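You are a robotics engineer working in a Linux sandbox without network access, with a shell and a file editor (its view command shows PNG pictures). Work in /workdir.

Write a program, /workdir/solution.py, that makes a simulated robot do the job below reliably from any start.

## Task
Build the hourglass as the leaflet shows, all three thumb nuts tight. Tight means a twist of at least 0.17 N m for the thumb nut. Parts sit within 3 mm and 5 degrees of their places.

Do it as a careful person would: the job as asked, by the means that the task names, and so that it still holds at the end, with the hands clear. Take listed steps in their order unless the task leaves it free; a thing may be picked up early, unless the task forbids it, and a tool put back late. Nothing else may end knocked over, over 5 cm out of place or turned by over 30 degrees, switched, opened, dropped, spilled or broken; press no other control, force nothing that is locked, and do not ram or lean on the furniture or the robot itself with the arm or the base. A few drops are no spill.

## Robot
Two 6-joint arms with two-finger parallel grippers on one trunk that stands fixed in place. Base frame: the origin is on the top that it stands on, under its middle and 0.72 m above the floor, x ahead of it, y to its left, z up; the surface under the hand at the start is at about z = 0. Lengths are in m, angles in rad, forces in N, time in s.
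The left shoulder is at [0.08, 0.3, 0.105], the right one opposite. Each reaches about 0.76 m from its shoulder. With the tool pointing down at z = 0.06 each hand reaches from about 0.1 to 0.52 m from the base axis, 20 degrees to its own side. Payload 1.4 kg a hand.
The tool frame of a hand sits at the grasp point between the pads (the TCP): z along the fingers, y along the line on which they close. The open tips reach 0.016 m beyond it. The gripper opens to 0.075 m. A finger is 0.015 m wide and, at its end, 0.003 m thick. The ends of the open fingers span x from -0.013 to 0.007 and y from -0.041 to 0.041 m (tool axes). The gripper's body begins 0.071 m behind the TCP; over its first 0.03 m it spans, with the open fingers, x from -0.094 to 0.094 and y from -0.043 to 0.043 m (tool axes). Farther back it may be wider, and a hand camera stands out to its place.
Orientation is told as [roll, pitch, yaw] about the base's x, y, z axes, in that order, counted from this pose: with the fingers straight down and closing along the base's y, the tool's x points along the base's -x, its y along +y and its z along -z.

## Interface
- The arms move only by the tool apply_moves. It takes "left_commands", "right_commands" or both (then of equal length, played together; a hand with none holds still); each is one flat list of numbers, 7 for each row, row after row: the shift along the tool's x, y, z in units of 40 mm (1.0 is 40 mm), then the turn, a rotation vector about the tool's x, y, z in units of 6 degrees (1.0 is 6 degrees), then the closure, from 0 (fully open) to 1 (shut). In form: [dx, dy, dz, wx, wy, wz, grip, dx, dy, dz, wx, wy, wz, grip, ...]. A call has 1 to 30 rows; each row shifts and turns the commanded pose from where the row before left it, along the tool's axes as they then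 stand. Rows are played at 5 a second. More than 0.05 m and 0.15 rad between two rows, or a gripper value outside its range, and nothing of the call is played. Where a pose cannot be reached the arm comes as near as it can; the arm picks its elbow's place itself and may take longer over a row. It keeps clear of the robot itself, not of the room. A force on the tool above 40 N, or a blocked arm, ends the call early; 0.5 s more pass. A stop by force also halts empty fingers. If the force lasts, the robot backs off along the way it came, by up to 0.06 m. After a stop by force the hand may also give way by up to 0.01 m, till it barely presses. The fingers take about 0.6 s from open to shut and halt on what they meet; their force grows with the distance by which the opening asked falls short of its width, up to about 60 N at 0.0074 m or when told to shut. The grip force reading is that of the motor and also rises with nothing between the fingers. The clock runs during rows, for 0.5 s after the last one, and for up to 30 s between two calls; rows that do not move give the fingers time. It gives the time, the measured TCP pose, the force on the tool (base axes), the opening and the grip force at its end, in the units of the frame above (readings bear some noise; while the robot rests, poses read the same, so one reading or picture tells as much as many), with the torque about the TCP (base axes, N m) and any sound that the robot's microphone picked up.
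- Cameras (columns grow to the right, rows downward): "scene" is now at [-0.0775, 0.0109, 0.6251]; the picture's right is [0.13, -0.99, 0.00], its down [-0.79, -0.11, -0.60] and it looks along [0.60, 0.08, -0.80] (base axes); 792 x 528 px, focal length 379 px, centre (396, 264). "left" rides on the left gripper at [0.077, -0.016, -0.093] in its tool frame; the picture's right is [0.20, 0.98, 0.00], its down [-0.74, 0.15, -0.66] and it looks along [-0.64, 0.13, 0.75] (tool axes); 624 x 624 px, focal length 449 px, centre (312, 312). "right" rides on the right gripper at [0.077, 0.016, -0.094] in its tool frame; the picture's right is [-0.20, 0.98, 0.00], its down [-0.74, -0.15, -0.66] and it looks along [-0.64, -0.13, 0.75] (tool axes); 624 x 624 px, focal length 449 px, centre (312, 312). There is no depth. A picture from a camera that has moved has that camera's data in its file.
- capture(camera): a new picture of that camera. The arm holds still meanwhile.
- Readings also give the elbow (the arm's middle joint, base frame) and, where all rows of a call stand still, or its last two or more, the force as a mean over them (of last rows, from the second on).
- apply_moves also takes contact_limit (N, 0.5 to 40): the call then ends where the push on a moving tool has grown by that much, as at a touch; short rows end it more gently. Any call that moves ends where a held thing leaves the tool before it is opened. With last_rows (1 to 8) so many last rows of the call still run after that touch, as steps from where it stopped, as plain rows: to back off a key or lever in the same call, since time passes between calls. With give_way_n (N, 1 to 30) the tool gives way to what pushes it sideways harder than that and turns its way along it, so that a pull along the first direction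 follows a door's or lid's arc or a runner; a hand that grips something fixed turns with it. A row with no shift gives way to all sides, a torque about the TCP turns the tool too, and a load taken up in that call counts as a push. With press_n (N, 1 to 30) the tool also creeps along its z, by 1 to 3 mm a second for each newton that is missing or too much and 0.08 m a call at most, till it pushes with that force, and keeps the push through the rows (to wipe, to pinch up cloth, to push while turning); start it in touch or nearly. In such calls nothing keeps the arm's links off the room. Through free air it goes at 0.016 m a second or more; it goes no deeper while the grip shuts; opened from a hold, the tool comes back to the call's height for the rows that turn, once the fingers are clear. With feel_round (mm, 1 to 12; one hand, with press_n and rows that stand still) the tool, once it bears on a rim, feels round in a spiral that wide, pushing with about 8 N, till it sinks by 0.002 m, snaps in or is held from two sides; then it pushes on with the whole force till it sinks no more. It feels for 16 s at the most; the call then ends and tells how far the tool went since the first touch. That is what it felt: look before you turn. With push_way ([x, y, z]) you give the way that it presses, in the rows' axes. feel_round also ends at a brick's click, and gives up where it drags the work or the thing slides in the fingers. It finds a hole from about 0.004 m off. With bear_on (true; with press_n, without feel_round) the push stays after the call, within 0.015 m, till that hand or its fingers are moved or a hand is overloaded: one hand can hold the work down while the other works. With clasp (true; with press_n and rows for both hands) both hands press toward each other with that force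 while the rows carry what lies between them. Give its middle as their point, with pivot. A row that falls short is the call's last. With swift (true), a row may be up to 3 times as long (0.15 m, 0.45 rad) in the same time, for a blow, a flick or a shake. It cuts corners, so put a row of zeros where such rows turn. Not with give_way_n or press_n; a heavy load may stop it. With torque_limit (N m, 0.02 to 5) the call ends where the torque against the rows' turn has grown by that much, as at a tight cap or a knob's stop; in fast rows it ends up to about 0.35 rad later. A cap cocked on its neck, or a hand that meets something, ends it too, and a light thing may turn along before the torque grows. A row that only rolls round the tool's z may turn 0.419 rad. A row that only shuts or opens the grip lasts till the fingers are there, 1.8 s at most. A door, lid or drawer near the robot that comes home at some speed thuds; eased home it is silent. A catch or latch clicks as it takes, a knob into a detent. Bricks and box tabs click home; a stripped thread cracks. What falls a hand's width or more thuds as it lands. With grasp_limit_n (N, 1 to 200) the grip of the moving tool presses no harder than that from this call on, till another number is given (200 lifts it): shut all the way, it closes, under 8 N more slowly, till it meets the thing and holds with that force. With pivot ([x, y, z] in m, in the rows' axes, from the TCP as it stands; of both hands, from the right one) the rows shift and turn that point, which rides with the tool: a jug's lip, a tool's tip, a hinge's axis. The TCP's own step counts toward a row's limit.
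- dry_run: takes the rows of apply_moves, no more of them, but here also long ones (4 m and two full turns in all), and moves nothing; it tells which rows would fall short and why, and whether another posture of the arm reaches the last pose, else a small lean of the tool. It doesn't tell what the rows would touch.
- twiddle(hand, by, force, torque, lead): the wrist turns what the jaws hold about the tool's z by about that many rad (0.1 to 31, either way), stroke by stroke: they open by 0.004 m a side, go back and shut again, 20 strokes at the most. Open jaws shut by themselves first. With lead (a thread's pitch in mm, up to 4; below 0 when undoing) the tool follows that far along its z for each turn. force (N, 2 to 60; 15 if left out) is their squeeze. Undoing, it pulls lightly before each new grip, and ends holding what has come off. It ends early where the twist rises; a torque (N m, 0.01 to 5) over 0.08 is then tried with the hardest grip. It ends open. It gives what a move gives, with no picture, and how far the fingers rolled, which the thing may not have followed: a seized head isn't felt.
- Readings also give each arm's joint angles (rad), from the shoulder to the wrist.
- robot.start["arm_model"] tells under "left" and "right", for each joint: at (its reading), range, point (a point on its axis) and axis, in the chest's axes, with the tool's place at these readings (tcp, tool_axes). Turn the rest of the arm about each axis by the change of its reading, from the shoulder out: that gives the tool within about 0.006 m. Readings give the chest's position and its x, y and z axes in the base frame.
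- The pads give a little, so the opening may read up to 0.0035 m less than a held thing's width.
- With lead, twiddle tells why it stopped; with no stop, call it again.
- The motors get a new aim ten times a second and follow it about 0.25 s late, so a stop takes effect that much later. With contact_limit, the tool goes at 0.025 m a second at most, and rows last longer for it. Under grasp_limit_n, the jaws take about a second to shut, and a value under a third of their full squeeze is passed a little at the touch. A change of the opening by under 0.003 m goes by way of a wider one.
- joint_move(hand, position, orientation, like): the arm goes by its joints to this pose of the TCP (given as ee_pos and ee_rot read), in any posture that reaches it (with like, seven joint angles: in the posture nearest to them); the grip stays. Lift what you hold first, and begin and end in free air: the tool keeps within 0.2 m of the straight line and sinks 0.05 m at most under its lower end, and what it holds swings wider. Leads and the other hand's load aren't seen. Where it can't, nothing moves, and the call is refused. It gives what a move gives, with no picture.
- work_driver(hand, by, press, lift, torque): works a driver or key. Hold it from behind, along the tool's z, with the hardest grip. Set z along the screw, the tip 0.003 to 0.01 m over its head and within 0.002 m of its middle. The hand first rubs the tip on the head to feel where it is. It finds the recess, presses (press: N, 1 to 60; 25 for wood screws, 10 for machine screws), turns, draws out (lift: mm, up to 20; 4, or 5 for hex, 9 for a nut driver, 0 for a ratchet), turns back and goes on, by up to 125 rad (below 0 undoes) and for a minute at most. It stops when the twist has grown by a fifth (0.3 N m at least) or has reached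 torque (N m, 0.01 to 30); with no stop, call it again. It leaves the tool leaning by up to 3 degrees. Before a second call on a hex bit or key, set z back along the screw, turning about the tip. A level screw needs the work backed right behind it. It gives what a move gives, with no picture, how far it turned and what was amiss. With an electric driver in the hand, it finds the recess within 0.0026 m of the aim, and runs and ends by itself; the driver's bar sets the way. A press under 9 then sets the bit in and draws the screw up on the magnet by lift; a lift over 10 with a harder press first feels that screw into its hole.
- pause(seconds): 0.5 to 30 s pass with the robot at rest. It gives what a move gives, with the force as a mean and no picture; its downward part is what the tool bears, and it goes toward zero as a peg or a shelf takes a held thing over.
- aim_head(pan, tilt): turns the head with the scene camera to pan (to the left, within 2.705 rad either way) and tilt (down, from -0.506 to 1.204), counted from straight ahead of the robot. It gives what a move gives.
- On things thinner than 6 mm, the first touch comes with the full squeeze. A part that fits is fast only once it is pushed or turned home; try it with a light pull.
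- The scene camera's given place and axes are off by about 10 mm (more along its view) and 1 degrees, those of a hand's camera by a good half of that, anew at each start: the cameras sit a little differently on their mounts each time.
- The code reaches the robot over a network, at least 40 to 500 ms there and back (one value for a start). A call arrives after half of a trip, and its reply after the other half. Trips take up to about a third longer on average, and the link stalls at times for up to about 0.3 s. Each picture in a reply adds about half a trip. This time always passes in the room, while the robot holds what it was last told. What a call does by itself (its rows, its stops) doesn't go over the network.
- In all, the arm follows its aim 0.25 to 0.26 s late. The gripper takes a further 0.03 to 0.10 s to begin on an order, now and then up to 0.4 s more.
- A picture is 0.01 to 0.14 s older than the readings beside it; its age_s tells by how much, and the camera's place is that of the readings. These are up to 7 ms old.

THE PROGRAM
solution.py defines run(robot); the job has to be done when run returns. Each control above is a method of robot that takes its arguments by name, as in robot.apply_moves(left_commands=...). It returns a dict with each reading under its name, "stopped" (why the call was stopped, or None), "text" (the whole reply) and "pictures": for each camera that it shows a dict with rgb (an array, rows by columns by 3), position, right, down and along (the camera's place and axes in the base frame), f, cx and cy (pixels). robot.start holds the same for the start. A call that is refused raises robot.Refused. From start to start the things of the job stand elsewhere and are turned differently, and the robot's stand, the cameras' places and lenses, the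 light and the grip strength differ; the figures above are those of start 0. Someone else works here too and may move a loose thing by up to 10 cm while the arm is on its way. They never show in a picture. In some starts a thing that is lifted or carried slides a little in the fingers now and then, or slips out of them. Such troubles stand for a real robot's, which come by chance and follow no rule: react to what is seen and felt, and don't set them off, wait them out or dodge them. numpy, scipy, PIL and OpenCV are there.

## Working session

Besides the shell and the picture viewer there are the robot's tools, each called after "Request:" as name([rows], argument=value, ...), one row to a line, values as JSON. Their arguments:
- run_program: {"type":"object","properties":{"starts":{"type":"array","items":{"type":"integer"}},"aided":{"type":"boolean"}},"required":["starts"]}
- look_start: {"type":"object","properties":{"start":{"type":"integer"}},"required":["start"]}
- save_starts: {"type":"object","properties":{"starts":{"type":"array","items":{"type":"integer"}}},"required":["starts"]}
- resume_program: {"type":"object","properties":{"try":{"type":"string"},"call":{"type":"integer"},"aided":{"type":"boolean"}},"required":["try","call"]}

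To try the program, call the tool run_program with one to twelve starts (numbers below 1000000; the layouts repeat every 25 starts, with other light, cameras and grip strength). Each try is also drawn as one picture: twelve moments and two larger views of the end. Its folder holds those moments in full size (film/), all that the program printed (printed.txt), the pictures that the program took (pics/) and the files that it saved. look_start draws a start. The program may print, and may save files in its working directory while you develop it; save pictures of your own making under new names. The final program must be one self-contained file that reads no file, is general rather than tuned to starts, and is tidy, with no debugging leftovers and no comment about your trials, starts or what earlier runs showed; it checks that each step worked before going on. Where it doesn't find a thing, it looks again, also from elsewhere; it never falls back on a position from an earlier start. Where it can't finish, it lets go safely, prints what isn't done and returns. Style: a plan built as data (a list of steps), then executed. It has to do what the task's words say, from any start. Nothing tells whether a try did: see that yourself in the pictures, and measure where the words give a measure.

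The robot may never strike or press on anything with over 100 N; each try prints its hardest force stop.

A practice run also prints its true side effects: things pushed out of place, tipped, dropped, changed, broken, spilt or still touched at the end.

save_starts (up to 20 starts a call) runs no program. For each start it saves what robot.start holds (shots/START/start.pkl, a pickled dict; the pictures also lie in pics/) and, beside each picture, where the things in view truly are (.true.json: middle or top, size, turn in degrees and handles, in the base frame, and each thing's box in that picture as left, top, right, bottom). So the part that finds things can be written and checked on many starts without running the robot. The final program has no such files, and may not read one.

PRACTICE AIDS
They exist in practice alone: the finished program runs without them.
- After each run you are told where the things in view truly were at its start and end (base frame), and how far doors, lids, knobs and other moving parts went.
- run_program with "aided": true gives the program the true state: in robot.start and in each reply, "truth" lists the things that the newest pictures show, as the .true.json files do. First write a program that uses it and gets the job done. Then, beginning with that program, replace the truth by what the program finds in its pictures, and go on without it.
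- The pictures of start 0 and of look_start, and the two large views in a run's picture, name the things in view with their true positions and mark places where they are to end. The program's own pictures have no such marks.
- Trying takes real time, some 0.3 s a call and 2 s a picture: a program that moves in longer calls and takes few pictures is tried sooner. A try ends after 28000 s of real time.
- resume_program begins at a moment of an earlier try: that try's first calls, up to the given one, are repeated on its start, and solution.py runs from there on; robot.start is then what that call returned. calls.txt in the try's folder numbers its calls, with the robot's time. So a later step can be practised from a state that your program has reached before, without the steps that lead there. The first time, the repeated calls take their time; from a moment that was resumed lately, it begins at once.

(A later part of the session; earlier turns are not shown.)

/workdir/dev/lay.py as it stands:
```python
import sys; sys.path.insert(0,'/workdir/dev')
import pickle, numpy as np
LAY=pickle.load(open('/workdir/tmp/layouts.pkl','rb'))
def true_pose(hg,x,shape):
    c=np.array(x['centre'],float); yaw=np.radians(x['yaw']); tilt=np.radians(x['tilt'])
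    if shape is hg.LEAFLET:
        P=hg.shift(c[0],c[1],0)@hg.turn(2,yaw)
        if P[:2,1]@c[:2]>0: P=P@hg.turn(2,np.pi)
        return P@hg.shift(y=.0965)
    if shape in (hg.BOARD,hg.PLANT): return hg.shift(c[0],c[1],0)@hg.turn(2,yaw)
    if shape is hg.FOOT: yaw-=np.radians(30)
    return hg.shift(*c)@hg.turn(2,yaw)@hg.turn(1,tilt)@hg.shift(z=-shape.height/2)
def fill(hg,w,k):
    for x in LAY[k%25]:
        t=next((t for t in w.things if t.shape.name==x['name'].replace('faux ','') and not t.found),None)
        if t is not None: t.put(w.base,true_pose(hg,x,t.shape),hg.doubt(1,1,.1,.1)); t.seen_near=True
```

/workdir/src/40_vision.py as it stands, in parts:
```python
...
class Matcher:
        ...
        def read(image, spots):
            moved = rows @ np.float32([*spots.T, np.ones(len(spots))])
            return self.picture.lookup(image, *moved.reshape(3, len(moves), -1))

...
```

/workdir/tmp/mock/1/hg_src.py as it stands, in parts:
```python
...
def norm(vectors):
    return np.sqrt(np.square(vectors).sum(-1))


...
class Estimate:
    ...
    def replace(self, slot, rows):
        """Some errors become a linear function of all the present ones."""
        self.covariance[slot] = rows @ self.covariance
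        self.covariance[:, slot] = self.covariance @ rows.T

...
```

```bash
cd /workdir; cat dev/mock.py dev/mocks.sh dev/harness.py; sed -n '400,520p' tmp/mock/1/trace.txt | cut -c1-220
```

```text
"""kinematic mock of the robot with ideal vision: logic checks only.  python3 dev/mock.py layout"""
import sys, os; sys.path.insert(0,'/workdir/dev')
import harness, numpy as np
from lay import LAY, true_pose
k=int(sys.argv[1]); d='/workdir/tmp/mock/%d'%k; os.system('rm -rf '+d); os.makedirs(d); os.chdir(d)
hg=harness.load(); from hg import *
import pickle
rng=np.random.default_rng(k+int(os.environ.get('SEED',0)))
class T:
    def __init__(s,shape,pose): s.shape,s.pose=shape,pose; s.on=None
class A: pass
class Mock:
    class Refused(Exception): pass
    def __init__(s):
        st=pickle.load(open('/workdir/shots/%d/start.pkl'%k,'rb')); s.t=0
        s.things=[T(sh,true_pose(hg,x,sh)) for x in LAY[k%25] for sh in set(INVENTORY) if sh.name==x['name'].replace('faux ','')]
        for sh in (BOARD,):
            pass
        s.foot=next(t for t in s.things if t.shape is FOOT); s.arms={}; s.w=World(type('R',(),{'start':st}))
        for side,a in s.w.arms.items():
            m=s.arms[side]=A(); m.a=a; m.motors=a.motors.copy(); m.cmd=a.tool_at(a.motors); m.bias=rng.normal(size=6)*OFFSET_DOUBT*.8; m.gap=.075; m.held=None
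            m.cam=nudge(a.mount,rng.normal(size=6)*doubt(4,4,.3,.3)); m.fr=FRICTION*rng.uniform(.7,1.3,6)
        s.cam0=st['pictures']['scene']; s.pan0,s.tilt0=s.pan,s.tilt=st['head pan, tilt']; s.camerr=rng.normal(size=6)*doubt(5,10,.5,.5); s.worst={}
        s.start=s.reply('scene')
    def tool(s,m): return m.a.tool_at(m.motors+m.bias)
    def reply(s,eye=None):
        r={'stopped':None,'time_s':s.t,'text':'','pictures':{}}
        for side,m in s.arms.items():
            P=m.a.tool_at(m.motors); R=(P@inverse(POINT_DOWN))[:3,:3]
            r.update({side+'_ee_pos':P[:3,3].tolist(),side+'_ee_rot':[np.arctan2(R[2,1],R[2,2]),-np.arcsin(R[2,0]),np.arctan2(R[1,0],R[0,0])],side+'_finger_gap':m.gap,
                      side+'_ft_torque':[0,0,0],side+'_wrist_force':[0,0,0],side+'_joint angles':[0]*7})
        r['truth']=[{'name':t.shape.name,'centre':(t.pose@shift(z=t.shape.height/2))[:3,3],'yaw':0,'tilt':np.degrees(lean(t.pose))} for t in s.things if t.shape not in SCENERY]
        if eye:
            if eye=='scene':
                c=s.cam0; P=camera_pose(c['position'],[c['right'],c['down'],c['along']]); H=lambda p,t:shift(-.04,0,.6)@turn(Z,p)@turn(Y,t)
                P=H(s.pan,s.tilt)@inverse(H(s.pan0,s.tilt0))@P; s.eye=P@nudge(np.eye(4),s.camerr); f,W,Hh=379,792,528
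            else: m=s.arms[eye]; P=m.a.tool_at(m.motors)@m.a.mount; s.eye=s.tool(m)@m.cam; f,W,Hh=449,624,624; s.hand=m
            r['pictures'][eye]=dict(position=P[:3,3],right=P[:3,0],down=P[:3,1],along=P[:3,2],f=f,cx=W/2,cy=Hh/2,size=(W,Hh))
        return r
    def capture(s,camera): s.t+=.4; return s.reply(camera)
    def aim_head(s,pan,tilt): s.pan,s.tilt=pan,tilt; s.t+=1; return s.reply()
    def joint_move(s,**kw): return s.reply()
    def dry_run(s,**kw):
        for side,m in s.arms.items():
            cmd=m.cmd
            for i,row in enumerate(np.reshape(kw.get(side+'_commands',[]),(-1,7))):
                cmd=cmd@nudge(np.eye(4),np.r_[row[:3]*.04,row[3:6]*6*DEG]); F=link_frames(m.a.base,m.a.solve(cmd)[0][None])
                if norm(cmd[:3,3]-m.a.base)>.33: continue
                for name,link,local,solid in m.a.body(m.gap):
                    if link==TOOL:
                        P=F[:,link]@local
                        g=min(gap_to_balls(solid,shift(*-m.a.base)@P,np.array([[0,0,.034,.046],[0,.076,.021,.044],[0,-.076,.021,.044]]))[0],gap_to_balls(solid,inverse(F[:,0])@P,np.array([[.015,0,.1,.048]]))[0])+{'camera':.008,'palm':.018}.get(name,0)
                        if g<.002: return {'stopped':None,side+' hand would fall short':'row %d'%(i+1)}
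        return {'stopped':None}
    def pause(s,seconds): s.t+=seconds; return s.reply()
    def drop(s,t):
        L=inverse(s.foot.pose)@t.pose; xy=L[:2,3]; rod=RODS[norm(RODS-xy).argmin()]; z=0; upright=lean(t.pose)<.6
        if t.shape in (COLLAR,COLUMN,NUT) and norm(rod-xy)<.005: xy=rod; z={COLLAR:.018,COLUMN:.043,NUT:min(.179,t.pose[2,3]) if t.on else .179}[t.shape]; t.on=True
        elif norm(xy)<.005: xy=0*xy; z={CORK:.155 if L[2,3]>.1 else .013,BULB:.014,TOP:.161}[t.shape]
        elif norm(xy)<.067: z=.018
        if z==0 and not upright:
            c=(t.pose@shift(z=t.shape.height/2))[:3,3]; spy_log('MOCK lay',(c[2]-t.shape.radius)*1000,np.degrees(lean(t.pose)))
            t.pose=shift(c[0],c[1],t.shape.radius)@turn(Z,heading(t.pose[:3,2]))@turn(Y,np.pi/2)@shift(z=-t.shape.height/2)
        if upright:
            if abs(t.pose[2,3]-z)>.006: spy_log('MOCK fall %s %.0f mm'%(t.shape.name,(t.pose[2,3]-z)*1000))
            t.pose=s.foot.pose@shift(*xy,z)@turn(Z,heading(L[:3,0]))
    def apply_moves(s,**kw):
        s.t+=.9
        for side,m in s.arms.items():
            for row in np.reshape(kw.get(side+'_commands',[]),(-1,7)):
                if norm(row[:3])*.04>.05 or norm(row[3:6])*6*DEG>.15: raise s.Refused('row too long')
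                s.t+=.2; m.cmd=m.cmd@nudge(np.eye(4),np.r_[row[:3]*.04,row[3:6]*6*DEG]); aim,spare=m.a.solve(m.cmd)
                if m.held and not m.held.on: aim=aim+m.a.torques_of(aim,[(TOOL,m.held.shape.mass*1.05,(m.inhand@shift(z=min(m.held.shape.height/2,.05)))[:3,3])])/STIFFNESS
                if spare<-.02: spy_log('MOCK unreachable',aim)
                m.motors=np.clip(m.motors,aim-m.fr*rng.uniform(.93,1.07,6),aim+m.fr*rng.uniform(.93,1.07,6)); tool=s.tool(m); gap=.075*(1-row[6])
                if m.held:
                    t=m.held
                    if t.shape is NUT and t.on:
                        spin=heading(tool[:3,1]); t.pose[2,3]=max(.173,t.pose[2,3]+wrap(spin-m.spin)/(2*np.pi)*MM); m.spin=spin
                        if t.pose[2,3]<=.173 and 'torque_limit' in kw:
                            m.cmd=m.a.tool_at(m.motors); return dict(s.reply(),stopped='torque')
                    else: t.pose=tool@m.inhand
                    if gap>m.gap+.001: s.drop(t); m.held=None
                if not m.held:
                    if gap<m.gap-.001:
                        for t in s.things:
                            if t.shape in GRIPS:
                                w=GRIPS[t.shape][0].width; L=inverse(tool)@t.pose; pad=(inverse(L)@shift(*PAD))[:3,3]
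                                if t.shape is BULB and pad[2]<.138: w=.056
                                off=norm(pad[:2])-(.0415 if t.shape is TOP else 0)
                                if gap<w<m.gap and abs(off)<.012 and -.002<pad[2]<t.shape.height+.008:
                                    if t.shape is not TOP and not (t.shape is NUT and t.on): t.pose=shift(*-tool[:3,1]*(L@shift(z=pad[2]))[1,3])@t.pose
                                    m.held=t; m.inhand=inverse(tool)@t.pose; m.gap=w-.001; m.spin=heading(tool[:3,1])
                    if not m.held: m.gap=gap
                if m.gap<.002:
                    for t in s.things:
                        if t.shape is CORK and abs(t.pose[2,3]-.018)<1e-4:
                            P=carry(tool,SHUT_FINGERS); v=(t.pose[:3,3]-P[P[:,2]<.03])[:,:2]
                            if len(v) and norm(v).min()<.02:
                                u=v[norm(v).argmin()]; t.pose[:2,3]+=unit(u)*(.02-norm(u))
                                if norm((t.pose-s.foot.pose)[:2,3])<.003: t.pose[:3,3]=*s.foot.pose[:2,3],.013
                fr=link_frames(m.a.base,m.motors+m.bias)
                for t in s.things:
                    if t is m.held: continue
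                    B=balls_of(t.shape,t.pose)
                    for name,link,local,solid in m.a.body(m.gap):
                        g=gap_to_balls(solid,(fr[link]@local)[None],B)[0]
                        if g<-.001 and not (name=='tip' and t.shape is not FOOT): spy_log('MOCK touch',name,t.shape.name,'%.1f'%(g*1000))
        return s.reply()
def spy_log(*a): hg.LOG(*a)
M=Mock()
def pic(s,shot): s.size=np.array(shot['size']); s.focal=shot['f']; s.centre=np.array([shot['cx'],shot['cy']])-.5
hg.Picture.__init__=pic; hg.World.learn_table_tone=lambda s:None
def aligned(t,pose):
    P=inverse(M.eye)@t.pose; per={FOOT:120*DEG,TOP:120*DEG,BOARD:np.pi,LEAFLET:2*np.pi}.get(t.shape); a=heading((inverse(P)@pose)[:3,0])
    return P@turn(Z,a if per is None else per*round(a/per))
def fit(s,pose,cov):
    if len(s.outline(pose)[0])<8: return Sighting(pose)
    C=[inverse(M.hand.cam)] if s.shape is OPEN_FINGERS else [aligned(t,pose) for t in M.things if t.shape is s.shape]
    miss=Sighting(pose,s.outline(pose)[3],.1,0)
    if not C: return miss
    P=min(C,key=lambda P:norm((P-pose)[:3,3])); e=twist_to(P,pose)
    if e@np.linalg.solve(cov+np.diag(doubt(1,1,1,1)**2),e)>30: return miss
    pts,ac,b,shown=s.outline(P)
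    if len(pts)<8: return Sighting(pose)
    R=s.sensitivity(P,pts,ac); w=np.minimum(1,s.shape.spacing*s.picture.focal/pts[:,2]/4)/.36; w*=min(1,130/w.sum()); I=R.T@(w[:,None]*R)
    return Sighting(P,shown,.85,.5,len(pts),I,.5*R.T@(np.sqrt(w)*rng.normal(size=len(w))))
hg.Matcher.fit=fit
def cand(s,shape,rests,table,tiles,size):
    out=[]
    for t in M.things:
        if t.shape is shape and len(tiles) and norm(tiles-t.pose[:2,3]).min()<size and not any(m.held is t for m in M.arms.values()):
            r=min(rests,key=lambda r:norm(r.pose[:3,2]-t.pose[:3,2]))
            if norm(r.pose[:3,2]-t.pose[:3,2])<.4 and t.pose[2,3]<.04: out.append((inverse(M.eye)@t.pose,r))
    return out
hg.World.candidates=cand
hg.TRIES=4
harness.run(M,hg,pics=False,steps=eval(sys.argv[2]) if len(sys.argv)>2 else None)
#!/bin/bash
cd /workdir; printf "%s\n" "$@" | xargs -P2 -I{} sh -c 'python3 dev/mock.py {} > tmp/mock_{}.txt 2>&1; echo {} $(cat tmp/mock_{}.txt | cut -c1-150) touch $(grep -c "MOCK touch" tmp/mock/{}/trace.txt)'
"""development harness: tracing, checkpoints, truth comparison"""
import os; os.environ.setdefault('OMP_NUM_THREADS','1'); os.environ.setdefault('OPENBLAS_NUM_THREADS','1')
import sys, types, pickle, time, traceback, functools, io, linecache, builtins
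sys.path.insert(0,'/workdir/dev')
import numpy as np, cv2
import build, draw
np.set_printoptions(precision=3,suppress=True,linewidth=220)
def load(src=None,path='hg_src.py'):
    src=src or build.source()
    if path: open(path,'w').write(src)
    hg=types.ModuleType('hg'); sys.modules['hg']=hg
    linecache.cache['hg.py']=(len(src),None,src.splitlines(True),'hg.py')
    exec(compile(src,'hg.py','exec'),hg.__dict__); hg.LOG=lambda *a:None; return hg
def shared(hg):
    return {k:v for k,v in vars(hg).items() if isinstance(v,hg.Shape)}
def dump(hg,obj,path,robot):
    ids={id(v):k for k,v in shared(hg).items()}
    class P(pickle.Pickler):
        def persistent_id(s,o):
            if o is robot: return 'robot'
            if isinstance(o,hg.Picture): return 'none'
            return ids.get(id(o))
    P(open(path,'wb')).dump(obj)
def undump(hg,path,robot=None):
    class U(pickle.Unpickler):
        def persistent_load(s,k): return robot if k=='robot' else None if k=='none' else getattr(hg,k)
    return U(open(path,'rb')).load()
def short(a):
    if isinstance(a,np.ndarray):
        if a.shape==(4,4): return 'P'+str((a[:3,3]*1000).round(1))
        return str(a) if a.size<8 else 'arr%s'%(a.shape,)
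    if hasattr(a,'cost'): return '<%.1f %s>'%(a.cost,'' if getattr(a,'grip',None) is None else '%s %s tilt %.0f'%(a.arm.side,(a.part.middle*1000).round(),np.degrees(np.arctan2(a.grip.tool[0,2],-a.grip.tool[2,2]))))
    if hasattr(a,'shape') and hasattr(a.shape,'name'): return a.shape.name.split()[-1]
    if hasattr(a,'name'): return a.name.split()[-1]
    if hasattr(a,'side'): return a.side
    if hasattr(a,'arm'): return a.arm.side
    if isinstance(a,(float,np.floating)): return '%.4g'%a
    if isinstance(a,(list,tuple)): return '['+','.join(short(x) for x in a[:6])+']'
    if isinstance(a,(int,str,bool,np.bool_,type(None))): return str(a)
    return type(a).__name__
class Spy:
    def __init__(s,robot,out):
        s.r=robot; s.start=robot.start; s.Refused=robot.Refused; s.n=0; s.t=robot.start['time_s']; s.out=out; s.depth=0
        s.truth=robot.start.get('truth'); s.pics=0; s.replies=open('replies.pkl','wb'); s.shot=None
    def log(s,*a): print('%4d %6.1f %s'%(s.n,s.t,' '*s.depth)+' '.join(x if isinstance(x,str) else short(x) for x in a),file=s.out,flush=True)
    def __getattr__(s,name):
        f=getattr(s.r,name)
        def call(**kw):
            try: r=f(**kw)
            except s.Refused as e:
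                s.log('REFUSED',name,str(e)[:300]); raise
            s.n+=1
            s.t=r.get('time_s',s.t); s.truth=r.get('truth',s.truth); s.last=r
            pickle.dump((s.n,name,kw,{k:v for k,v in r.items() if k!='pictures'}),s.replies); s.replies.flush()
            if r.get('stopped'): s.log('STOPPED',name,r['stopped'])
            for l in r.get('text','').split('\n'):
                if 'heard' in l or 'short' in l and 'row' in l: s.log('TEXT',l[:200])
            return r
        return call
TRACE={'Builder':None,'Scout':None,'Mover':['travel','settle','withdraw','shut','open_to','restart','glide'],'World':['forget']}
QUIET={'holder','fetch','ready','landing','cost_of_gap','check_hold','sight','fit','place_of','height_over','nearest','sits','occupant','has_slipped','spare_parts','make_way','likeliest_spot','suppose_seated','note_hold','comb','park','is_on','strokes'}
def instrument(hg,spy,pics=True):
    from lay import true_pose
    hg.LOG=spy.log
    hg.print=lambda *a:(spy.log('PRINT',*a), builtins.print(a[0][:160]) if not a[0].startswith('  ') else None)
    def wrap(owner,name):
        f=getattr(owner,name); meth=isinstance(owner,type)
        @functools.wraps(f)
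        def g(*a,**k):
            args=' '.join(short(x) for x in a[meth:]); leaf=meth and owner.__name__ in ('Mover','World') or not meth
            if not leaf: spy.log(name,args)
            spy.depth+=1; c=time.process_time(); n=spy.n; r='EXC'
            try:
                r=f(*a,**k); return r
            finally:
                spy.depth-=1
                if leaf: spy.log(name,args,'->',short(r),'calls %d cpu %.1f'%(spy.n-n,time.process_time()-c),*(['gap %.1f'%(a[0].arm.gap*1000)] if name=='shut' else []))
        setattr(owner,name,g)
    for cn,names in TRACE.items():
        c=getattr(hg,cn)
        for n in names or [n for n,v in vars(c).items() if isinstance(v,types.FunctionType) and n[0]!='_' and n not in QUIET]:
            if hasattr(c,n): wrap(c,n)
    for n in ('choose_pick','choose_stroke'):
        if hasattr(hg,n): wrap(hg,n)
    def err(w,t):
        T=[x for x in spy.truth or [] if x['name'].replace('faux ','')==t.shape.name]
        if not T: return ''
        m=t.middle; x=min(T,key=lambda x:np.linalg.norm(np.array(x['centre'])-m))
        if t.shape in hg.SCENERY: e=(t.pose[:3,3]-true_pose(hg,x,t.shape)[:3,3])*1000
        else: e=(m-x['centre'])*1000
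        return '(%.0f,%.0f,%.0f%s)'%(*e,' t%.0f/%.0f'%(np.degrees(hg.lean(t.pose)),x['tilt']) if x['tilt']>1.5 or hg.lean(t.pose)>.03 else '')
    take_in=hg.World.take_in; discover=hg.World.discover; observe=hg.World.observe; res={}
    def obs(w,t,*a):
        res[t]=r=observe(w,t,*a); return r
    hg.World.observe=obs
    def ti(w,eye,shot,things=None):
        res.clear(); c=time.process_time()
        if pics: dump(hg,(w,eye,{k:v for k,v in shot.items() if k!='rgb'},things),'st/%04d.pkl'%spy.n,spy); cv2.imwrite('st/%04d.png'%spy.n,shot['rgb'][:,:,::-1])
        take_in(w,eye,shot,things)
        spy.log('look',eye,'cpu %.1f'%(time.process_time()-c),*['%s%s%s'%('' if r else '!',short(t)[:4],err(w,t)) for t,r in res.items() if r is not None and t.found],
                *['held?'+err(w,a.held) for a in w.arms.values() if a.held and res.get(a.held,1) is None])
        if pics: cv2.imwrite('ov/%04d.jpg'%spy.n,draw.overlay(hg,w),[1,88])
    hg.World.take_in=ti
    def di(w,shape,*a,**k):
        was=set(w.found()); c=time.process_time(); discover(w,shape,*a,**k); new=[t for t in w.found() if t not in was]
        if new or time.process_time()-c>1: spy.log('discover',shape,*a,'cpu %.1f'%(time.process_time()-c),*['%s%s'%((t.middle*1000).round(),err(w,t)) for t in new])
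    hg.World.discover=di
    attempt=hg.attempt
    def at(builder,step):
        spy.builder=builder; k=next(i for i,s in enumerate(hg.FULL) if s is step)
        def act(b,seat):
            dump(hg,(builder,k,spy.n),'ck/%04d_%d.pkl'%(spy.n,k),spy); spy.log('=== step',k,step.title); spy.step=k
            return getattr(builder,step.skill.__name__)(seat)
        return attempt(builder,hg.Step(step.title,act,step.seat))
    hg.attempt=at; hg.FULL=list(hg.PLAN)
def run(robot,hg=None,pics=True,steps=None,after=None):
    hg=hg or load()
    for d in ('st','ov','ck'): os.makedirs(d,exist_ok=True)
    spy=Spy(robot,open('trace.txt','w')); instrument(hg,spy,pics); spy.step=-1
    if steps is not None: hg.PLAN=[hg.FULL[i] for i in steps]
    try:
        if robot.start['time_s']>1:
            b,k,spy.n=undump(hg,open('/workdir/dev/resume.txt').read().strip(),spy)
            hg.PLAN=[s for s in hg.PLAN if any(s is f for f in hg.FULL[k:])]
            hg.Builder.__new__=lambda c,*a:b; hg.Builder.__init__=lambda *a:None
        hg.run(spy)
        if after: after(hg,spy)
    except Exception:
        spy.log(traceback.format_exc()); print(traceback.format_exc()[-700:])
    n=sum('PRINT   ' in l for l in open('trace.txt'))
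    print('step',spy.step,'calls',spy.n,'t %.0f'%spy.t,'cpu %.0f'%time.process_time(),'retries',n)
 353  477.1  look left cpu 0.1 foot(0,0,-0) leaf colu(0,-0,-0) ring(0,0,-0)
 353  477.1 === step 11 put the marble top on
 353  477.1 pick_up top
 353  477.1  choose_pick World [top] top -> <0.7 left [195. -92.   6.] tilt 27> calls 0 cpu 0.4
 353  477.1  take left top Grip <0.4 >
 354  478.2    open_to 0.072 -> None calls 1 cpu 0.0
 356  482.1   travel [-1.353  0.296  1.687  0.692 -0.068 -0.134] 0.072 -> None calls 3 cpu 0.5
 357  482.5   look left cpu 0.0 top(-0,0,-0)
 359  484.6   glide P[ 155.  -103.5   39.9] 0.022 -> None calls 2 cpu 0.1
 359  484.6   settle P[ 155.  -103.5   38.4] [ 0.155 -0.103  0.038] arr(6, 6) -> True calls 0 cpu 0.0
 360  485.0   look left cpu 0.0 top(-0,0,-0)
 361  486.9   glide P[ 155.  -103.5   21.9] 0.007 -> None calls 1 cpu 0.1
 361  486.9   settle P[ 155.  -103.5   20.4] [ 0.155 -0.103  0.02 ] arr(6, 6) -> True calls 0 cpu 0.0
 362  487.3   look left cpu 0.0 top(-0,0,-0)
 363  488.6   settle P[ 155.  -103.5   20.4] [ 0.155 -0.103  0.02 ] arr(6, 6) -> True calls 1 cpu 0.0
 364  489.9   shut 45 -> None calls 1 cpu 0.0 gap 52.0
 366  492.2   glide P[152.9 -96.3  47.3] 0.011 -> None calls 2 cpu 0.1
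 367  492.6   look left cpu 0.0 held?(3,-8,13 t0/3)
 367  492.6 bring left top
 371  501.2  travel [-0.539  0.203  1.295  1.209 -0.01  -0.022] -> None calls 4 cpu 0.9
 372  501.6  look left cpu 0.1 leaf bulb(0,0,-0) coll(0,0,-0) colu(0,-0,-0) colu(0,0,-0) held?(7,-4,13 t0/3)
 372  501.6  glance [0.412 0.139 0.092]
 374  503.0   look scene cpu 0.2 foot(0,0,-0) leaf bulb(0,0,-0) colu(0,-0,-0) coll(0,0,-0) colu(0,-0,-0) coll(0,0,-0) nut(0,0,-0) coll(0,0,-0) nut(-0,-0,-0) held?(7,-4,13 t0/3)
 376  504.7  glide arr(2, 4, 4) 0.011 -> None calls 2 cpu 0.1
 376  504.7  enter left top 4.189
 376  504.7   line_up left top 4.189 [0. 0.]
 377  505.1    look left cpu 0.1 bulb(0,0,-0) coll(0,0,-0) colu(0,-0,-0) colu(0,0,-0) held?(8,-4,13 t0/3)
 379  507.7    settle P[381.  109.  195.2] [0.411 0.139 0.188] arr(6, 6) -> True calls 2 cpu 0.1
 380  508.1    look left cpu 0.1 bulb(0,0,-0) coll(0,0,-0) colu(0,-0,-0) colu(0,0,-0) held?(7,-4,13 t0/2)
 381  510.0   dip [0. 0.] 0.006 0.005712 [ 0.005  0.014  0.01  -0.019 -0.014  0.013]
 382  511.5   dip [0. 0.] 0.01 0.01017 [ 0.005  0.014  0.01  -0.019 -0.014  0.013]
 383  511.9   look left cpu 0.1 bulb(0,0,-0) coll(0,0,-0) colu(0,-0,-0) colu(0,0,-0) held?(8,-4,13 t2/4)
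 383  511.9   is_on [ 3.581 -2.136 12.91 ] 10.09
 386  515.8  settle P[381.8 108.6 181.1] [0.416 0.137 0.174] arr(6, 6) -> True calls 3 cpu 0.1
 388  517.9  glide arr(1, 4, 4) 0.011 -> None calls 2 cpu 0.1
 389  518.3  look left cpu 0.1 foot(0,0,-0) bulb(0,0,-0) coll(0,0,-0) colu(0,-0,-0) coll(0,0,-0) colu(0,0,-0) held?(7,-4,13 t0/2)
 389  518.3 release left top
 389  518.3   MOCK fall marble top 130 mm
 390  519.4  open_to 0.065 -> None calls 1 cpu 0.0
 392  523.5  withdraw  -> None calls 2 cpu 0.3
 392  523.5 locate top top
 393  523.9  look left cpu 0.1 foot(0,0,-0) !top(8,-4,143) leaf
 393  523.9  view left [0.412 0.139 0.167] 0.2 top [[0.284 0.15  0.296]]
 395  528.4   travel [-0.432  0.046  1.34   1.394  0.13   1.726] None -> None calls 2 cpu 0.5
 396  528.8   look left cpu 0.1 foot(0,0,-0) !top(8,-4,143) nut(0,0,-0) colu(0,0,-0)
 396  528.8  view left [0.412 0.139 0.167] 0.2 top [[0.284 0.15  0.296],[0.401 0.264 0.323]]
 400  537.6   travel [-0.616  0.004  1.43   1.328 -0.42  -1.843] None -> None calls 4 cpu 0.7
 401  538.0   look left cpu 0.2 foot(0,0,-0) !top(8,-4,143) bulb(0,0,-0) nut(0,0,-0) colu(0,-0,-0) coll(0,0,-0)
 401  538.0  view left [0.412 0.139 0.167] 0.2 top [[0.284 0.15  0.296],[0.401 0.264 0.323],[0.319 0.029 0.306]]
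 403  544.7   travel [-0.104 -0.104  1.643  1.071  0.609  0.772] None -> None calls 2 cpu 0.7
 404  545.1   look left cpu 0.1 foot(0,0,-0) !top(8,-4,143) leaf bulb(0,0,-0) colu(0,-0,-0) colu(0,-0,-0) colu(0,0,-0)
 404  545.1  forget top -> None calls 0 cpu 0.0
 404  545.1  search top [0.412 0.139 0.167]
 404  545.1   view left [0.4  0.15 0.01] 0.33
 406  547.6    travel [ 0.171 -0.017  1.737  1.365  0.556  1.115] None -> None calls 2 cpu 0.3
 407  548.0    look left cpu 0.1 foot(0,0,-0) leaf bulb(0,0,-0) colu(0,-0,-0) colu(0,-0,-0) coll(0,0,-0) nut(0,0,-0) colu(0,0,-0) coll(0,0,-0) ring(0,0,-0)
 407  548.0   view left [0.4  0.1  0.01] 0.33
 411  556.4    travel [-0.73  -0.035  1.609  1.222 -0.17  -1.835] None -> None calls 4 cpu 0.8
 412  556.8    look left cpu 0.2 foot(0,0,-0) leaf bulb(0,0,-0) colu(0,-0,-0) coll(0,0,-0) colu(0,0,-0) coll(0,0,-0) nut(0,0,-0) colu(0,0,-0) coll(0,0,-0) ring(0,0,-0)
 412  556.8   view left [0.4  0.15 0.01] 0.33
 414  561.5    travel [-1.006 -0.163  1.896  1.224 -0.53  -0.519] None -> None calls 2 cpu 0.5
 415  561.9    look left cpu 0.2 foot(0,0,-0) leaf bulb(0,0,-0) colu(0,0,-0) colu(0,0,-0) coll(0,0,-0) nut(0,0,-0) colu(0,0,-0) coll(0,0,-0) ring(0,0,-0)
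 417  568.8   travel [ 1.43 -0.15  1.3   1.45  0.    0.  ] -> None calls 2 cpu 0.7
 417  568.8   glance [0.45 0.15 0.01]
 419  570.2    look scene cpu 0.2 foot(0,0,-0) leaf bulb(0,0,-0) colu(0,-0,-0) coll(0,0,-0) nut(0,0,-0) colu(0,0,-0) coll(0,0,-0) nut(0,0,-0) colu(0,0,-0) coll(0,0,-0) nut(-0,-0,-0) ring(0,0,-0)
 419  570.2   glance [0.55 0.05 0.01]
 421  571.6    look scene cpu 0.2 foot(0,0,-0) leaf bulb(0,0,-0) colu(0,-0,-0) coll(0,0,-0) nut(0,0,-0) colu(0,-0,-0) coll(0,0,-0) nut(-0,0,-0) colu(0,0,-0) coll(0,-0,-0) nut(-0,-0,-0) ring(0,0,-0)
 421  571.6   glance [0.5  0.15 0.01]
 423  573.0    look scene cpu 0.2 foot(0,0,-0) leaf bulb(0,0,-0) colu(0,-0,-0) coll(0,0,-0) nut(0,0,-0) colu(0,0,-0) coll(0,0,-0) nut(-0,0,-0) colu(0,0,-0) coll(0,-0,-0) nut(-0,-0,-0) ring(0,-0,-0)
 423  573.0   view left [0.55 0.   0.01] 0.33
 427  584.8    travel [-0.589  0.636  0.744  1.396 -0.121  1.789] None -> None calls 4 cpu 1.1
 428  585.2    look left cpu 0.1 foot(0,0,-0) leaf bulb(0,0,-0) colu(0,-0,-0) coll(0,0,-0)
 428  585.2   view left [0.4  0.15 0.01] 0.33
 430  590.3    travel [0.204 0.035 1.705 1.366 0.557 1.852] None -> None calls 2 cpu 0.5
 431  590.7    look left cpu 0.2 foot(0,0,-0) leaf bulb(0,0,-0) colu(0,-0,-0) coll(0,0,-0) colu(0,0,-0) coll(0,0,-0) nut(-0,0,-0) colu(0,0,-0) coll(0,-0,-0) ring(0,-0,-0)
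 431  590.7   view left [ 0.5  -0.05  0.01] 0.33
 435  600.9    travel [-1.003  0.646  0.858  1.314 -0.463 -1.624] None -> None calls 4 cpu 0.9
 436  601.3    look left cpu 0.1 foot(0,0,-0) leaf bulb(0,0,-0) colu(0,0,-0) coll(0,-0,-0)
 436  601.3   view left [0.1  0.4  0.01] 0.33
 437  601.7    look left cpu 0.1 foot(0,0,-0) leaf bulb(0,0,-0) colu(0,0,-0) coll(0,0,-0)
 437  601.7   view left [0.65 0.1  0.01] 0.33
 441  612.3    travel [0.118 0.795 0.815 0.932 0.92  1.908] None -> None calls 4 cpu 0.9
 442  612.7    look left cpu 0.1 leaf
 442  612.7   view left [ 0.5  -0.1   0.01] 0.33
 446  622.1    travel [-0.53   0.722  0.672  1.33   0.382 -1.746] None -> None calls 4 cpu 0.8
 447  622.5    look left cpu 0.1 leaf
 447  622.5   view left [0.1  0.5  0.01] 0.33
 451  631.1    travel [ 1.164 -0.717  1.95   1.355 -0.077  1.622] None -> None calls 4 cpu 0.7
 452  631.5    look left cpu 0.0
 452  631.5   view left [0.4  0.15 0.01] 0.33
 456  639.9    travel [-1.172 -0.433  2.272  0.932 -0.71  -1.731] None -> None calls 4 cpu 0.7
 457  640.3    look left cpu 0.1 foot(0,0,-0) leaf bulb(0,0,-0) colu(0,-0,-0) coll(0,0,-0) nut(0,0,-0) colu(0,0,-0) coll(0,0,-0) nut(0,0,-0) colu(0,0,-0) coll(0,0,-0) ring(0,-0,-0)
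 457  640.3   view left [0.1  0.35 0.01] 0.33
 458  640.7    look left cpu 0.2 foot(0,0,-0) leaf bulb(0,0,-0) colu(0,-0,-0) coll(0,0,-0) nut(0,0,-0) colu(0,0,-0) coll(0,0,-0) nut(0,0,-0) colu(0,0,-0) coll(0,0,-0) ring(0,-0,-0)
 458  640.7 PRINT   a marble top is nowhere to be seen; trying again
 458  640.7 recover top
 459  642.2  withdraw  -> None calls 1 cpu 0.1
 459  642.2 === step 11 put the marble top on
 459  642.2 pick_up top
 459  642.2  search top
 459  642.2   view left [0.55 0.   0.01] 0.33
 461  647.1    travel [-0.604  0.33   1.312  0.942 -0.043 -1.814] None -> None calls 2 cpu 0.5
 462  647.5    look left cpu 0.1 foot(0,0,-0) leaf colu(0,-0,-0) colu(0,0,-0) coll(0,0,-0)
 462  647.5   view left [ 0.45 -0.1   0.01] 0.33
 464  650.6    travel [-1.087  0.5    1.079  1.161 -0.4   -1.791] None -> None calls 2 cpu 0.3
 465  651.0    look left cpu 0.1 foot(0,0,-0) leaf colu(0,-0,-0)
 465  651.0   view left [0.4  0.15 0.01] 0.33
 467  655.9    travel [-0.845 -0.431  2.095  1.085 -0.407  0.285] None -> None calls 2 cpu 0.5
 468  656.3    look left cpu 0.2 foot(0,0,-0) bulb(0,0,-0) colu(0,0,-0) coll(0,0,-0) nut(0,0,-0) colu(0,0,-0) coll(0,0,-0) ring(0,-0,-0)
 470  663.0   travel [ 1.43 -0.15  1.3   1.45  0.    0.  ] -> None calls 2 cpu 0.6
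 470  663.0   glance [ 0.6  -0.05  0.01]
 472  664.4    look scene cpu 0.1 foot(0,-0,-0) leaf bulb(0,-0,-0) colu(0,-0,-0) coll(0,-0,-0) nut(0,-0,-0) colu(-0,-0,-0) coll(0,-0,-0) nut(-0,-0,-0) colu(0,-0,-0) coll(0,-0,-0) ring(0,-0,-0)
 472  664.4   glance [0.1  0.35 0.01]
 474  665.8    look scene cpu 0.2 foot(0,-0,-0) leaf bulb(0,-0,-0) colu(0,-0,-0) coll(0,-0,-0) nut(0,-0,-0) colu(0,-0,-0) coll(0,-0,-0) nut(0,-0,-0) colu(0,-0,-0) coll(0,-0,-0) nut(-0,-0,-0) ring(0,-0,-0)
 474  665.8   glance [0.6  0.05 0.01]
 476  667.2    look scene cpu 0.1 foot(0,-0,-0) leaf bulb(0,-0,-0) colu(0,-0,-0) coll(0,-0,-0) nut(0,-0,-0) colu(0,-0,-0) coll(0,-0,-0) nut(-0,-0,-0) colu(0,-0,-0) coll(0,-0,-0) nut(-0,-0,-0) ring(0,-0,-0)
 476  667.2   view left [ 0.55 -0.1   0.01] 0.33
 480  679.0    travel [-0.587  0.494  1.136  0.961  0.105  1.915] None -> None calls 4 cpu 1.2
 481  679.4    look left cpu 0.0 leaf
 481  679.4   view left [ 0.45 -0.1   0.01] 0.33
 483  682.5    travel [-0.695  0.46   1.057  1.262  0.129  1.026] None -> None calls 2 cpu 0.3
```

```bash
cd /workdir; python3 - <<'E'
import re
s=open('dev/mock.py').read()
s=s.replace("if m.held and not m.held.on: aim=","m.loaded=bool(m.held) and (m.loaded or norm(row[:6])>1e-3)\n                if m.loaded and not m.held.on: aim=")
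s=s.replace("m.gap=.075; m.held=None","m.gap=.075; m.held=None; m.loaded=False")
open('dev/mock.py','w').write(s)
E
cat dev/ed.py dev/lay.py dev/ck.py; cat src/30_kinematics.py; (dev/mocks.sh 1 20 > tmp/m1.txt 2>&1 &) ; grep -n "PRINT\|choose_pick" tmp/mock/7/trace.txt | head -20; python3 - <<'E'
import sys; sys.path.insert(0,'/workdir/dev')
from lay import LAY
for k in (7,8,4):
    print(k)
    for x in LAY[k]: print('  ',x['name'],x['centre'],x.get('yaw'),x.get('tilt'),x.get('size'))
E
```

```text
import glob
def sub(p,a,b):
    p=glob.glob('/workdir/src/'+p+'*')[0]; s=open(p).read(); assert s.count(a)==1,(p,s.count(a),a); open(p,'w').write(s.replace(a,b))
def cut(p,a,z,b):
    """replace from the start of a up to (not including) z"""
    p=glob.glob('/workdir/src/'+p+'*')[0]; s=open(p).read(); assert s.count(a)==1,(p,s.count(a),a); i=s.index(a); j=s.index(z,i+1) if z else len(s); open(p,'w').write(s[:i]+b+s[j:])
import sys; sys.path.insert(0,'/workdir/dev')
import pickle, numpy as np
LAY=pickle.load(open('/workdir/tmp/layouts.pkl','rb'))
def true_pose(hg,x,shape):
    c=np.array(x['centre'],float); yaw=np.radians(x['yaw']); tilt=np.radians(x['tilt'])
    if shape is hg.LEAFLET:
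        P=hg.shift(c[0],c[1],0)@hg.turn(2,yaw)
        if P[:2,1]@c[:2]>0: P=P@hg.turn(2,np.pi)
        return P@hg.shift(y=.0965)
    if shape in (hg.BOARD,hg.PLANT): return hg.shift(c[0],c[1],0)@hg.turn(2,yaw)
    if shape is hg.FOOT: yaw-=np.radians(30)
    return hg.shift(*c)@hg.turn(2,yaw)@hg.turn(1,tilt)@hg.shift(z=-shape.height/2)
def fill(hg,w,k):
    for x in LAY[k%25]:
        t=next((t for t in w.things if t.shape.name==x['name'].replace('faux ','') and not t.found),None)
        if t is not None: t.put(w.base,true_pose(hg,x,t.shape),hg.doubt(1,1,.1,.1)); t.seen_near=True
import sys, glob; sys.path.insert(0,'/workdir/dev')
import harness, numpy as np
hg=harness.load(path=None)
def ck(pattern):
    b,k,n=harness.undump(hg,sorted(glob.glob(pattern))[0]); return b
def why(room,joints):
    """clearance by part for one posture"""
    from hg import link_frames,carry,gap_to_balls,TOOL,inverse,PADDING,BASE_BALLS,SHOULDER_BALLS,UPPER_ARM_BALLS,shift
    f=link_frames(room.arm.base,joints.reshape(-1,6)); out=[]
    for name,link,local,solid in room.parts:
        P=f[:,link]@local; c=carry(P,solid.corners); g={'ball':gap_to_balls(solid,P,room.balls[name])[0],'wall':(c@room.wall[:3]+room.wall[3]).min()}
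        if link>1: g['table']=c[...,2].min()
        if link==TOOL:
            for own,(I,b) in enumerate([(shift(*-room.arm.base),BASE_BALLS),(inverse(f[:,0]),SHOULDER_BALLS),(inverse(f[:,1]),UPPER_ARM_BALLS)]): g['own%d'%own]=gap_to_balls(solid,I@P,b)[0]
        k=min(g,key=g.get)
        if g[k]<.012: out.append('%s/%s %.1f'%(name,k,g[k]*1000))
    return out
# -------------------------------------------------------------- kinematics
# Joints: base turn, shoulder, elbow, wrist pitch, wrist yaw, roll.

SHOULDER, UPPER_ARM, FOREARM, BEND = (0.02, 0.0, 0.105), 0.264, 0.2522, 0.2402
WRIST, HAND, CRANK = 0.074, 0.166, 0.044
CHAIN = [(shift(), Z), (shift(*SHOULDER), Y), (shift(z=UPPER_ARM) @ turn(Y, -BEND), Y),
         (shift(z=FOREARM) @ turn(Y, BEND), Y), (shift(z=WRIST), X), (shift(), Z)]
TOOL = len(CHAIN)
LOWEST = np.array([-2.55, -1.536, 0.035, -1.536, -1.536, -2.059])
HIGHEST = np.array([2.55, 2.059, 3.054, 1.536, 1.536, 2.059])
POINT_DOWN = turn(Y, np.pi)
FULL_GAP = 75 * MM
PAD = np.array([0.5 * MM, 0, 9 * MM])   # the spot of the fingertips that bears on a part


def link_frames(base, joints):
    """The frames of the six links and of the tool."""
    frame, frames = shift(*base), []
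    for i, (offset, axis) in enumerate(CHAIN):
        frame = frame @ offset @ turn(axis, joints[..., i])
        frames.append(frame)
    return np.stack(frames + [frame @ shift(CRANK, 0, HAND)], -3)


def joint_twists(base, joints):
    """One column for each joint: its motion as a twist about the base's origin."""
    frames = link_frames(base, joints)
    axes = np.array([frames[i, :3, axis] for i, (_, axis) in enumerate(CHAIN)])
    return np.vstack([cross(frames[:TOOL, :3, 3], axes).T, axes.T])


def solve_joints(base, tools):
    """The joints for tool poses, and how far the arm is from its full stretch."""
    wrist = (tools @ shift(-CRANK, 0, -HAND))[..., :3, 3] - base
    azimuth = heading(wrist)
    along = (turn(Z, -azimuth) @ tools)[..., :3, 2]
    pitch = np.arctan2(along[..., 0], along[..., 2]) % (2 * np.pi)
    yaw = -np.arcsin(np.clip(along[..., 1], -1, 1))
    out = norm(wrist[..., :2]) - SHOULDER[0] - WRIST * np.sin(pitch)
    up = wrist[..., 2] - SHOULDER[2] - WRIST * np.cos(pitch)
    cosine = (out ** 2 + up ** 2 - UPPER_ARM ** 2 - FOREARM ** 2) / (2 * UPPER_ARM * FOREARM)
    fold = np.arccos(np.clip(cosine, -1, 1))
    shoulder = np.arctan2(out, up) - np.arctan2(FOREARM * np.sin(fold),
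                                                UPPER_ARM + FOREARM * np.cos(fold))
    rest = turn(X, -yaw) @ turn(Y, -pitch) @ turn(Z, -azimuth) @ tools
    joints = np.stack([azimuth, shoulder, fold + BEND, pitch - shoulder - fold - BEND, yaw,
                       heading(rest[..., :3, 0])], -1)
    return joints, 5 * (0.995 - cosine)


def hand_axes(azimuth, tilt):
    """Fingers leaning toward the azimuth; the camera is below for a positive tilt."""
    return turn(Z, azimuth) @ turn(Y, -np.asarray(tilt)) @ POINT_DOWN


def finger(sections, side):
    """A stretch of a finger from (z, least x, thickness) sections in mm."""
    return Solid([[x * MM, side * y * MM, z * MM] for z, least, thickness in sections
                  for x in (least, 7) for y in (0, thickness)])


FINGERTIPS = {side: finger([(16, -7, 3), (-12, -28, 7)], side) for side in (1, -1)}
FINGER_ROOTS = {side: finger([(-12, -28, 7), (-56, -90, 25), (-70, -94, 25)], side)
                for side in (1, -1)}
PALM = Solid.box((-0.094, 0.008), (-0.043, 0.043), (-0.1, -0.07))
MOTOR = Solid.prism([(0.03, -0.2), (0.03, -0.1)], (-CRANK, 0))
LINKS = [(1, Solid.box((-0.035, 0.035), (-0.045, 0.045), (-0.03, UPPER_ARM + 0.03))),
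         (2, Solid.box((-0.075, 0.03), (-0.035, 0.035), (-0.02, FOREARM + 0.02))),
         (3, Solid.box((-0.095, 0.03), (-0.033, 0.033), (-0.03, WRIST + 0.033)))]
CAMERA_STALK = Solid([[x + dx, y, z + dz] for x, z in ((-0.015, -0.125), (0.085, -0.112))
                      for y in (-0.014, 0.014) for dx, dz in ((0, -0.007), (0, 0.007))])
39:  28   41.9  choose_pick World [ring,ring] ring -> <2.1 left [291.  56.   6.] tilt -22> calls 0 cpu 2.3
40:  28   41.9  choose_pick World [ring,ring] ring -> <2.3 right [144.   9.   6.] tilt 45> calls 0 cpu 2.6
41:  28   41.9  choose_pick World [ring,ring] ring -> <2.3 right [144.   9.   6.] tilt -15> calls 0 cpu 2.8
43:  28   41.9   choose_pick World [ring,ring] ring -> <2.1 left [291.  56.   6.] tilt -22> calls 0 cpu 2.2
105:  87  125.7  choose_pick World [bulb] bulb -> <inf > calls 0 cpu 0.1
106:  87  125.7  choose_pick World [bulb] bulb -> <inf > calls 0 cpu 3.0
114:  97  146.3 PRINT   no glass bulb can be taken as it lies; trying again
119:  99  148.8  choose_pick World [bulb] bulb -> <inf > calls 0 cpu 0.1
120:  99  148.8  choose_pick World [bulb] bulb -> <inf > calls 0 cpu 3.1
127: 107  160.5 PRINT   no glass bulb can be taken as it lies; trying again
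132: 109  162.8  choose_pick World [bulb] bulb -> <inf > calls 0 cpu 0.1
133: 109  162.8  choose_pick World [bulb] bulb -> <inf > calls 0 cpu 2.5
140: 117  175.3 PRINT   no glass bulb can be taken as it lies; trying again
145: 119  177.8  choose_pick World [bulb] bulb -> <inf > calls 0 cpu 0.0
146: 119  177.8  choose_pick World [bulb] bulb -> <inf > calls 0 cpu 2.7
153: 127  189.5 PRINT Stopped: no glass bulb can be taken as it lies. Not done: stand the bulb in the ring; put the other cork ring on the bulb; put a collar on rod 1; put a collar on rod 2; put a collar on rod 3; put a column on rod 1; put a column on rod 2; put a column on rod 3; put the marble top on; screw a thumb nut onto rod 1; screw a thumb nut onto rod 2; screw a thumb nut onto rod 3; tighten the thumb nut on rod 1; tighten the thumb nut on rod 2; tighten the thumb nut on rod 3.
7
   marble foot [0.299, -0.064, 0.092] -85.0 0 [0.134, 0.134, 0.184]
   glass bulb [0.381, 0.39, 0.027] 155.0 90 [0.057, 0.054, 0.152]
   cork ring [0.291, 0.056, 0.006] 11.0 0 [0.04, 0.04, 0.012]
   cork ring [0.144, 0.009, 0.006] 118.0 0 [0.04, 0.04, 0.012]
   marble top [0.354, -0.367, 0.006] 92.0 0 [0.132, 0.134, 0.012]
   brass collar [0.324, -0.177, 0.013] 154.0 0 [0.021, 0.021, 0.025]
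   walnut column [0.298, 0.281, 0.067] -123.0 0 [0.017, 0.017, 0.118]
   brass collar [0.413, -0.097, 0.013] 134.0 0 [0.021, 0.021, 0.025]
   walnut column [0.266, 0.23, 0.067] -123.0 0 [0.017, 0.017, 0.118]
   brass collar [0.022, -0.184, 0.013] -32.0 0 [0.021, 0.021, 0.025]
   walnut column [0.233, 0.18, 0.067] -123.0 0 [0.017, 0.017, 0.118]
   thumb nut [0.151, -0.137, 0.009] -146.0 0 [0.025, 0.025, 0.018]
   thumb nut [0.198, -0.066, 0.009] -92.0 0 [0.025, 0.025, 0.018]
   thumb nut [0.125, -0.082, 0.009] -157.0 0 [0.025, 0.025, 0.018]
   parts board [0.299, 0.209, 0.012] -123.0 0 [0.18, 0.14, 0.024]
   faux plant [0.275, 0.421, 0.105] -90.0 0 [0.102, 0.14, 0.21]
8
   marble foot [0.455, 0.172, 0.092] -146.0 0 [0.134, 0.134, 0.184]
   glass bulb [0.816, 0.199, 0.027] 31.0 90 [0.057, 0.054, 0.152]
   cork ring [0.431, 0.367, 0.006] -123.0 0 [0.04, 0.04, 0.012]
   marble top [0.296, -0.047, 0.006] -149.0 0 [0.132, 0.134, 0.012]
   brass collar [0.608, 0.139, 0.013] -154.0 0 [0.021, 0.021, 0.025]
   walnut column [0.693, 0.375, 0.067] -151.0 0 [0.017, 0.017, 0.118]
   brass collar [0.416, 0.018, 0.013] -72.0 0 [0.021, 0.021, 0.025]
   walnut column [0.641, 0.346, 0.067] -151.0 0 [0.017, 0.017, 0.118]
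   brass collar [0.336, 0.258, 0.013] 179.0 0 [0.021, 0.021, 0.025]
   walnut column [0.588, 0.317, 0.067] -151.0 0 [0.017, 0.017, 0.118]
   thumb nut [0.21, 0.226, 0.009] -85.0 0 [0.025, 0.025, 0.018]
   thumb nut [0.169, 0.045, 0.009] -24.0 0 [0.025, 0.025, 0.018]
   thumb nut [0.258, 0.187, 0.009] 3.0 0 [0.025, 0.025, 0.018]
   parts board [0.66, 0.311, 0.012] -151.0 0 [0.18, 0.14, 0.024]
   leaflet [0.632, -0.024, 0.133] -135.0 0 [0.42, 0.193, 0.265]
   faux plant [0.775, 0.527, 0.105] -135.0 0 [0.102, 0.14, 0.21]
   cork ring [0.423, 0.51, 0.006] -168.0 0 [0.04, 0.04, 0.012]
4
   marble foot [0.375, 0.424, 0.092] -167.0 0 [0.134, 0.134, 0.184]
   glass bulb [0.511, 0.091, 0.055] 20.0 54 [0.057, 0.054, 0.152]
   cork ring [0.204, 0.052, 0.006] -137.0 0 [0.04, 0.04, 0.012]
   cork ring [0.269, 0.331, 0.006] 61.0 0 [0.04, 0.04, 0.012]
   marble top [0.113, -0.165, 0.006] 140.0 0 [0.132, 0.134, 0.012]
   brass collar [0.28, 0.099, 0.013] 73.0 0 [0.021, 0.021, 0.025]
   walnut column [0.441, 0.265, 0.067] -137.0 0 [0.017, 0.017, 0.118]
   brass collar [0.218, 0.123, 0.013] 70.0 0 [0.021, 0.021, 0.025]
   walnut column [0.398, 0.224, 0.067] -137.0 0 [0.017, 0.017, 0.118]
   brass collar [0.092, 0.09, 0.013] -105.0 0 [0.021, 0.021, 0.025]
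   walnut column [0.354, 0.183, 0.067] -137.0 0 [0.017, 0.017, 0.118]
   thumb nut [0.133, 0.142, 0.009] 1.0 0 [0.025, 0.025, 0.018]
   thumb nut [0.251, 0.257, 0.009] -81.0 0 [0.025, 0.025, 0.018]
   thumb nut [0.359, 0.056, 0.009] -43.0 0 [0.025, 0.025, 0.018]
   parts board [0.425, 0.195, 0.012] -137.0 0 [0.18, 0.14, 0.024]
   leaflet [0.528, -0.062, 0.133] -136.0 0 [0.42, 0.193, 0.265]
```

```bash
cd /workdir; ls shots/7 shots/7/pics; cat dev/mont.py; python3 dev/mont.py 2 1 1 shots/7/pics/*scene.png shots/7/pics/*left.png; ls runs 2>/dev/null | tail -3; ls
```

```text
shots/7:
pics
start.pkl

shots/7/pics:
000_left.json
000_left.png
000_left.true.json
000_right.json
000_right.png
000_right.true.json
000_scene.json
000_scene.png
000_scene.true.json
import sys, cv2, numpy as np, os
def mont(files,out,cols=3,scale=1.0,gamma=1.0):
    ims=[]
    for f in files:
        im=cv2.imread(f) if isinstance(f,str) else f.copy()
        if gamma!=1: im=(255*(im/255.)**gamma).astype(np.uint8)
        im=cv2.resize(im,None,fx=scale,fy=scale,interpolation=cv2.INTER_AREA if scale<1 else cv2.INTER_CUBIC)
        if isinstance(f,str): cv2.putText(im,f.split('/')[-3][-8:]+' '+os.path.basename(f)[:-4],(4,14),0,0.45,(0,255,255),1)
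        ims.append(im)
    h=max(i.shape[0] for i in ims); w=max(i.shape[1] for i in ims)
    rows=-(-len(ims)//cols); M=np.zeros((rows*h,min(cols,len(ims))*w,3),np.uint8)
    for k,im in enumerate(ims): M[k//cols*h:k//cols*h+im.shape[0],k%cols*w:k%cols*w+im.shape[1]]=im
    cv2.imwrite(out,M)
if __name__=='__main__':
    mont(sys.argv[4:],'/workdir/tmp/a.png',int(sys.argv[1]),float(sys.argv[2]),float(sys.argv[3]))
013_start1
013_start5
013_start9
build
dev
pics
runs
shots
solution.py
src
start0
tmp
```

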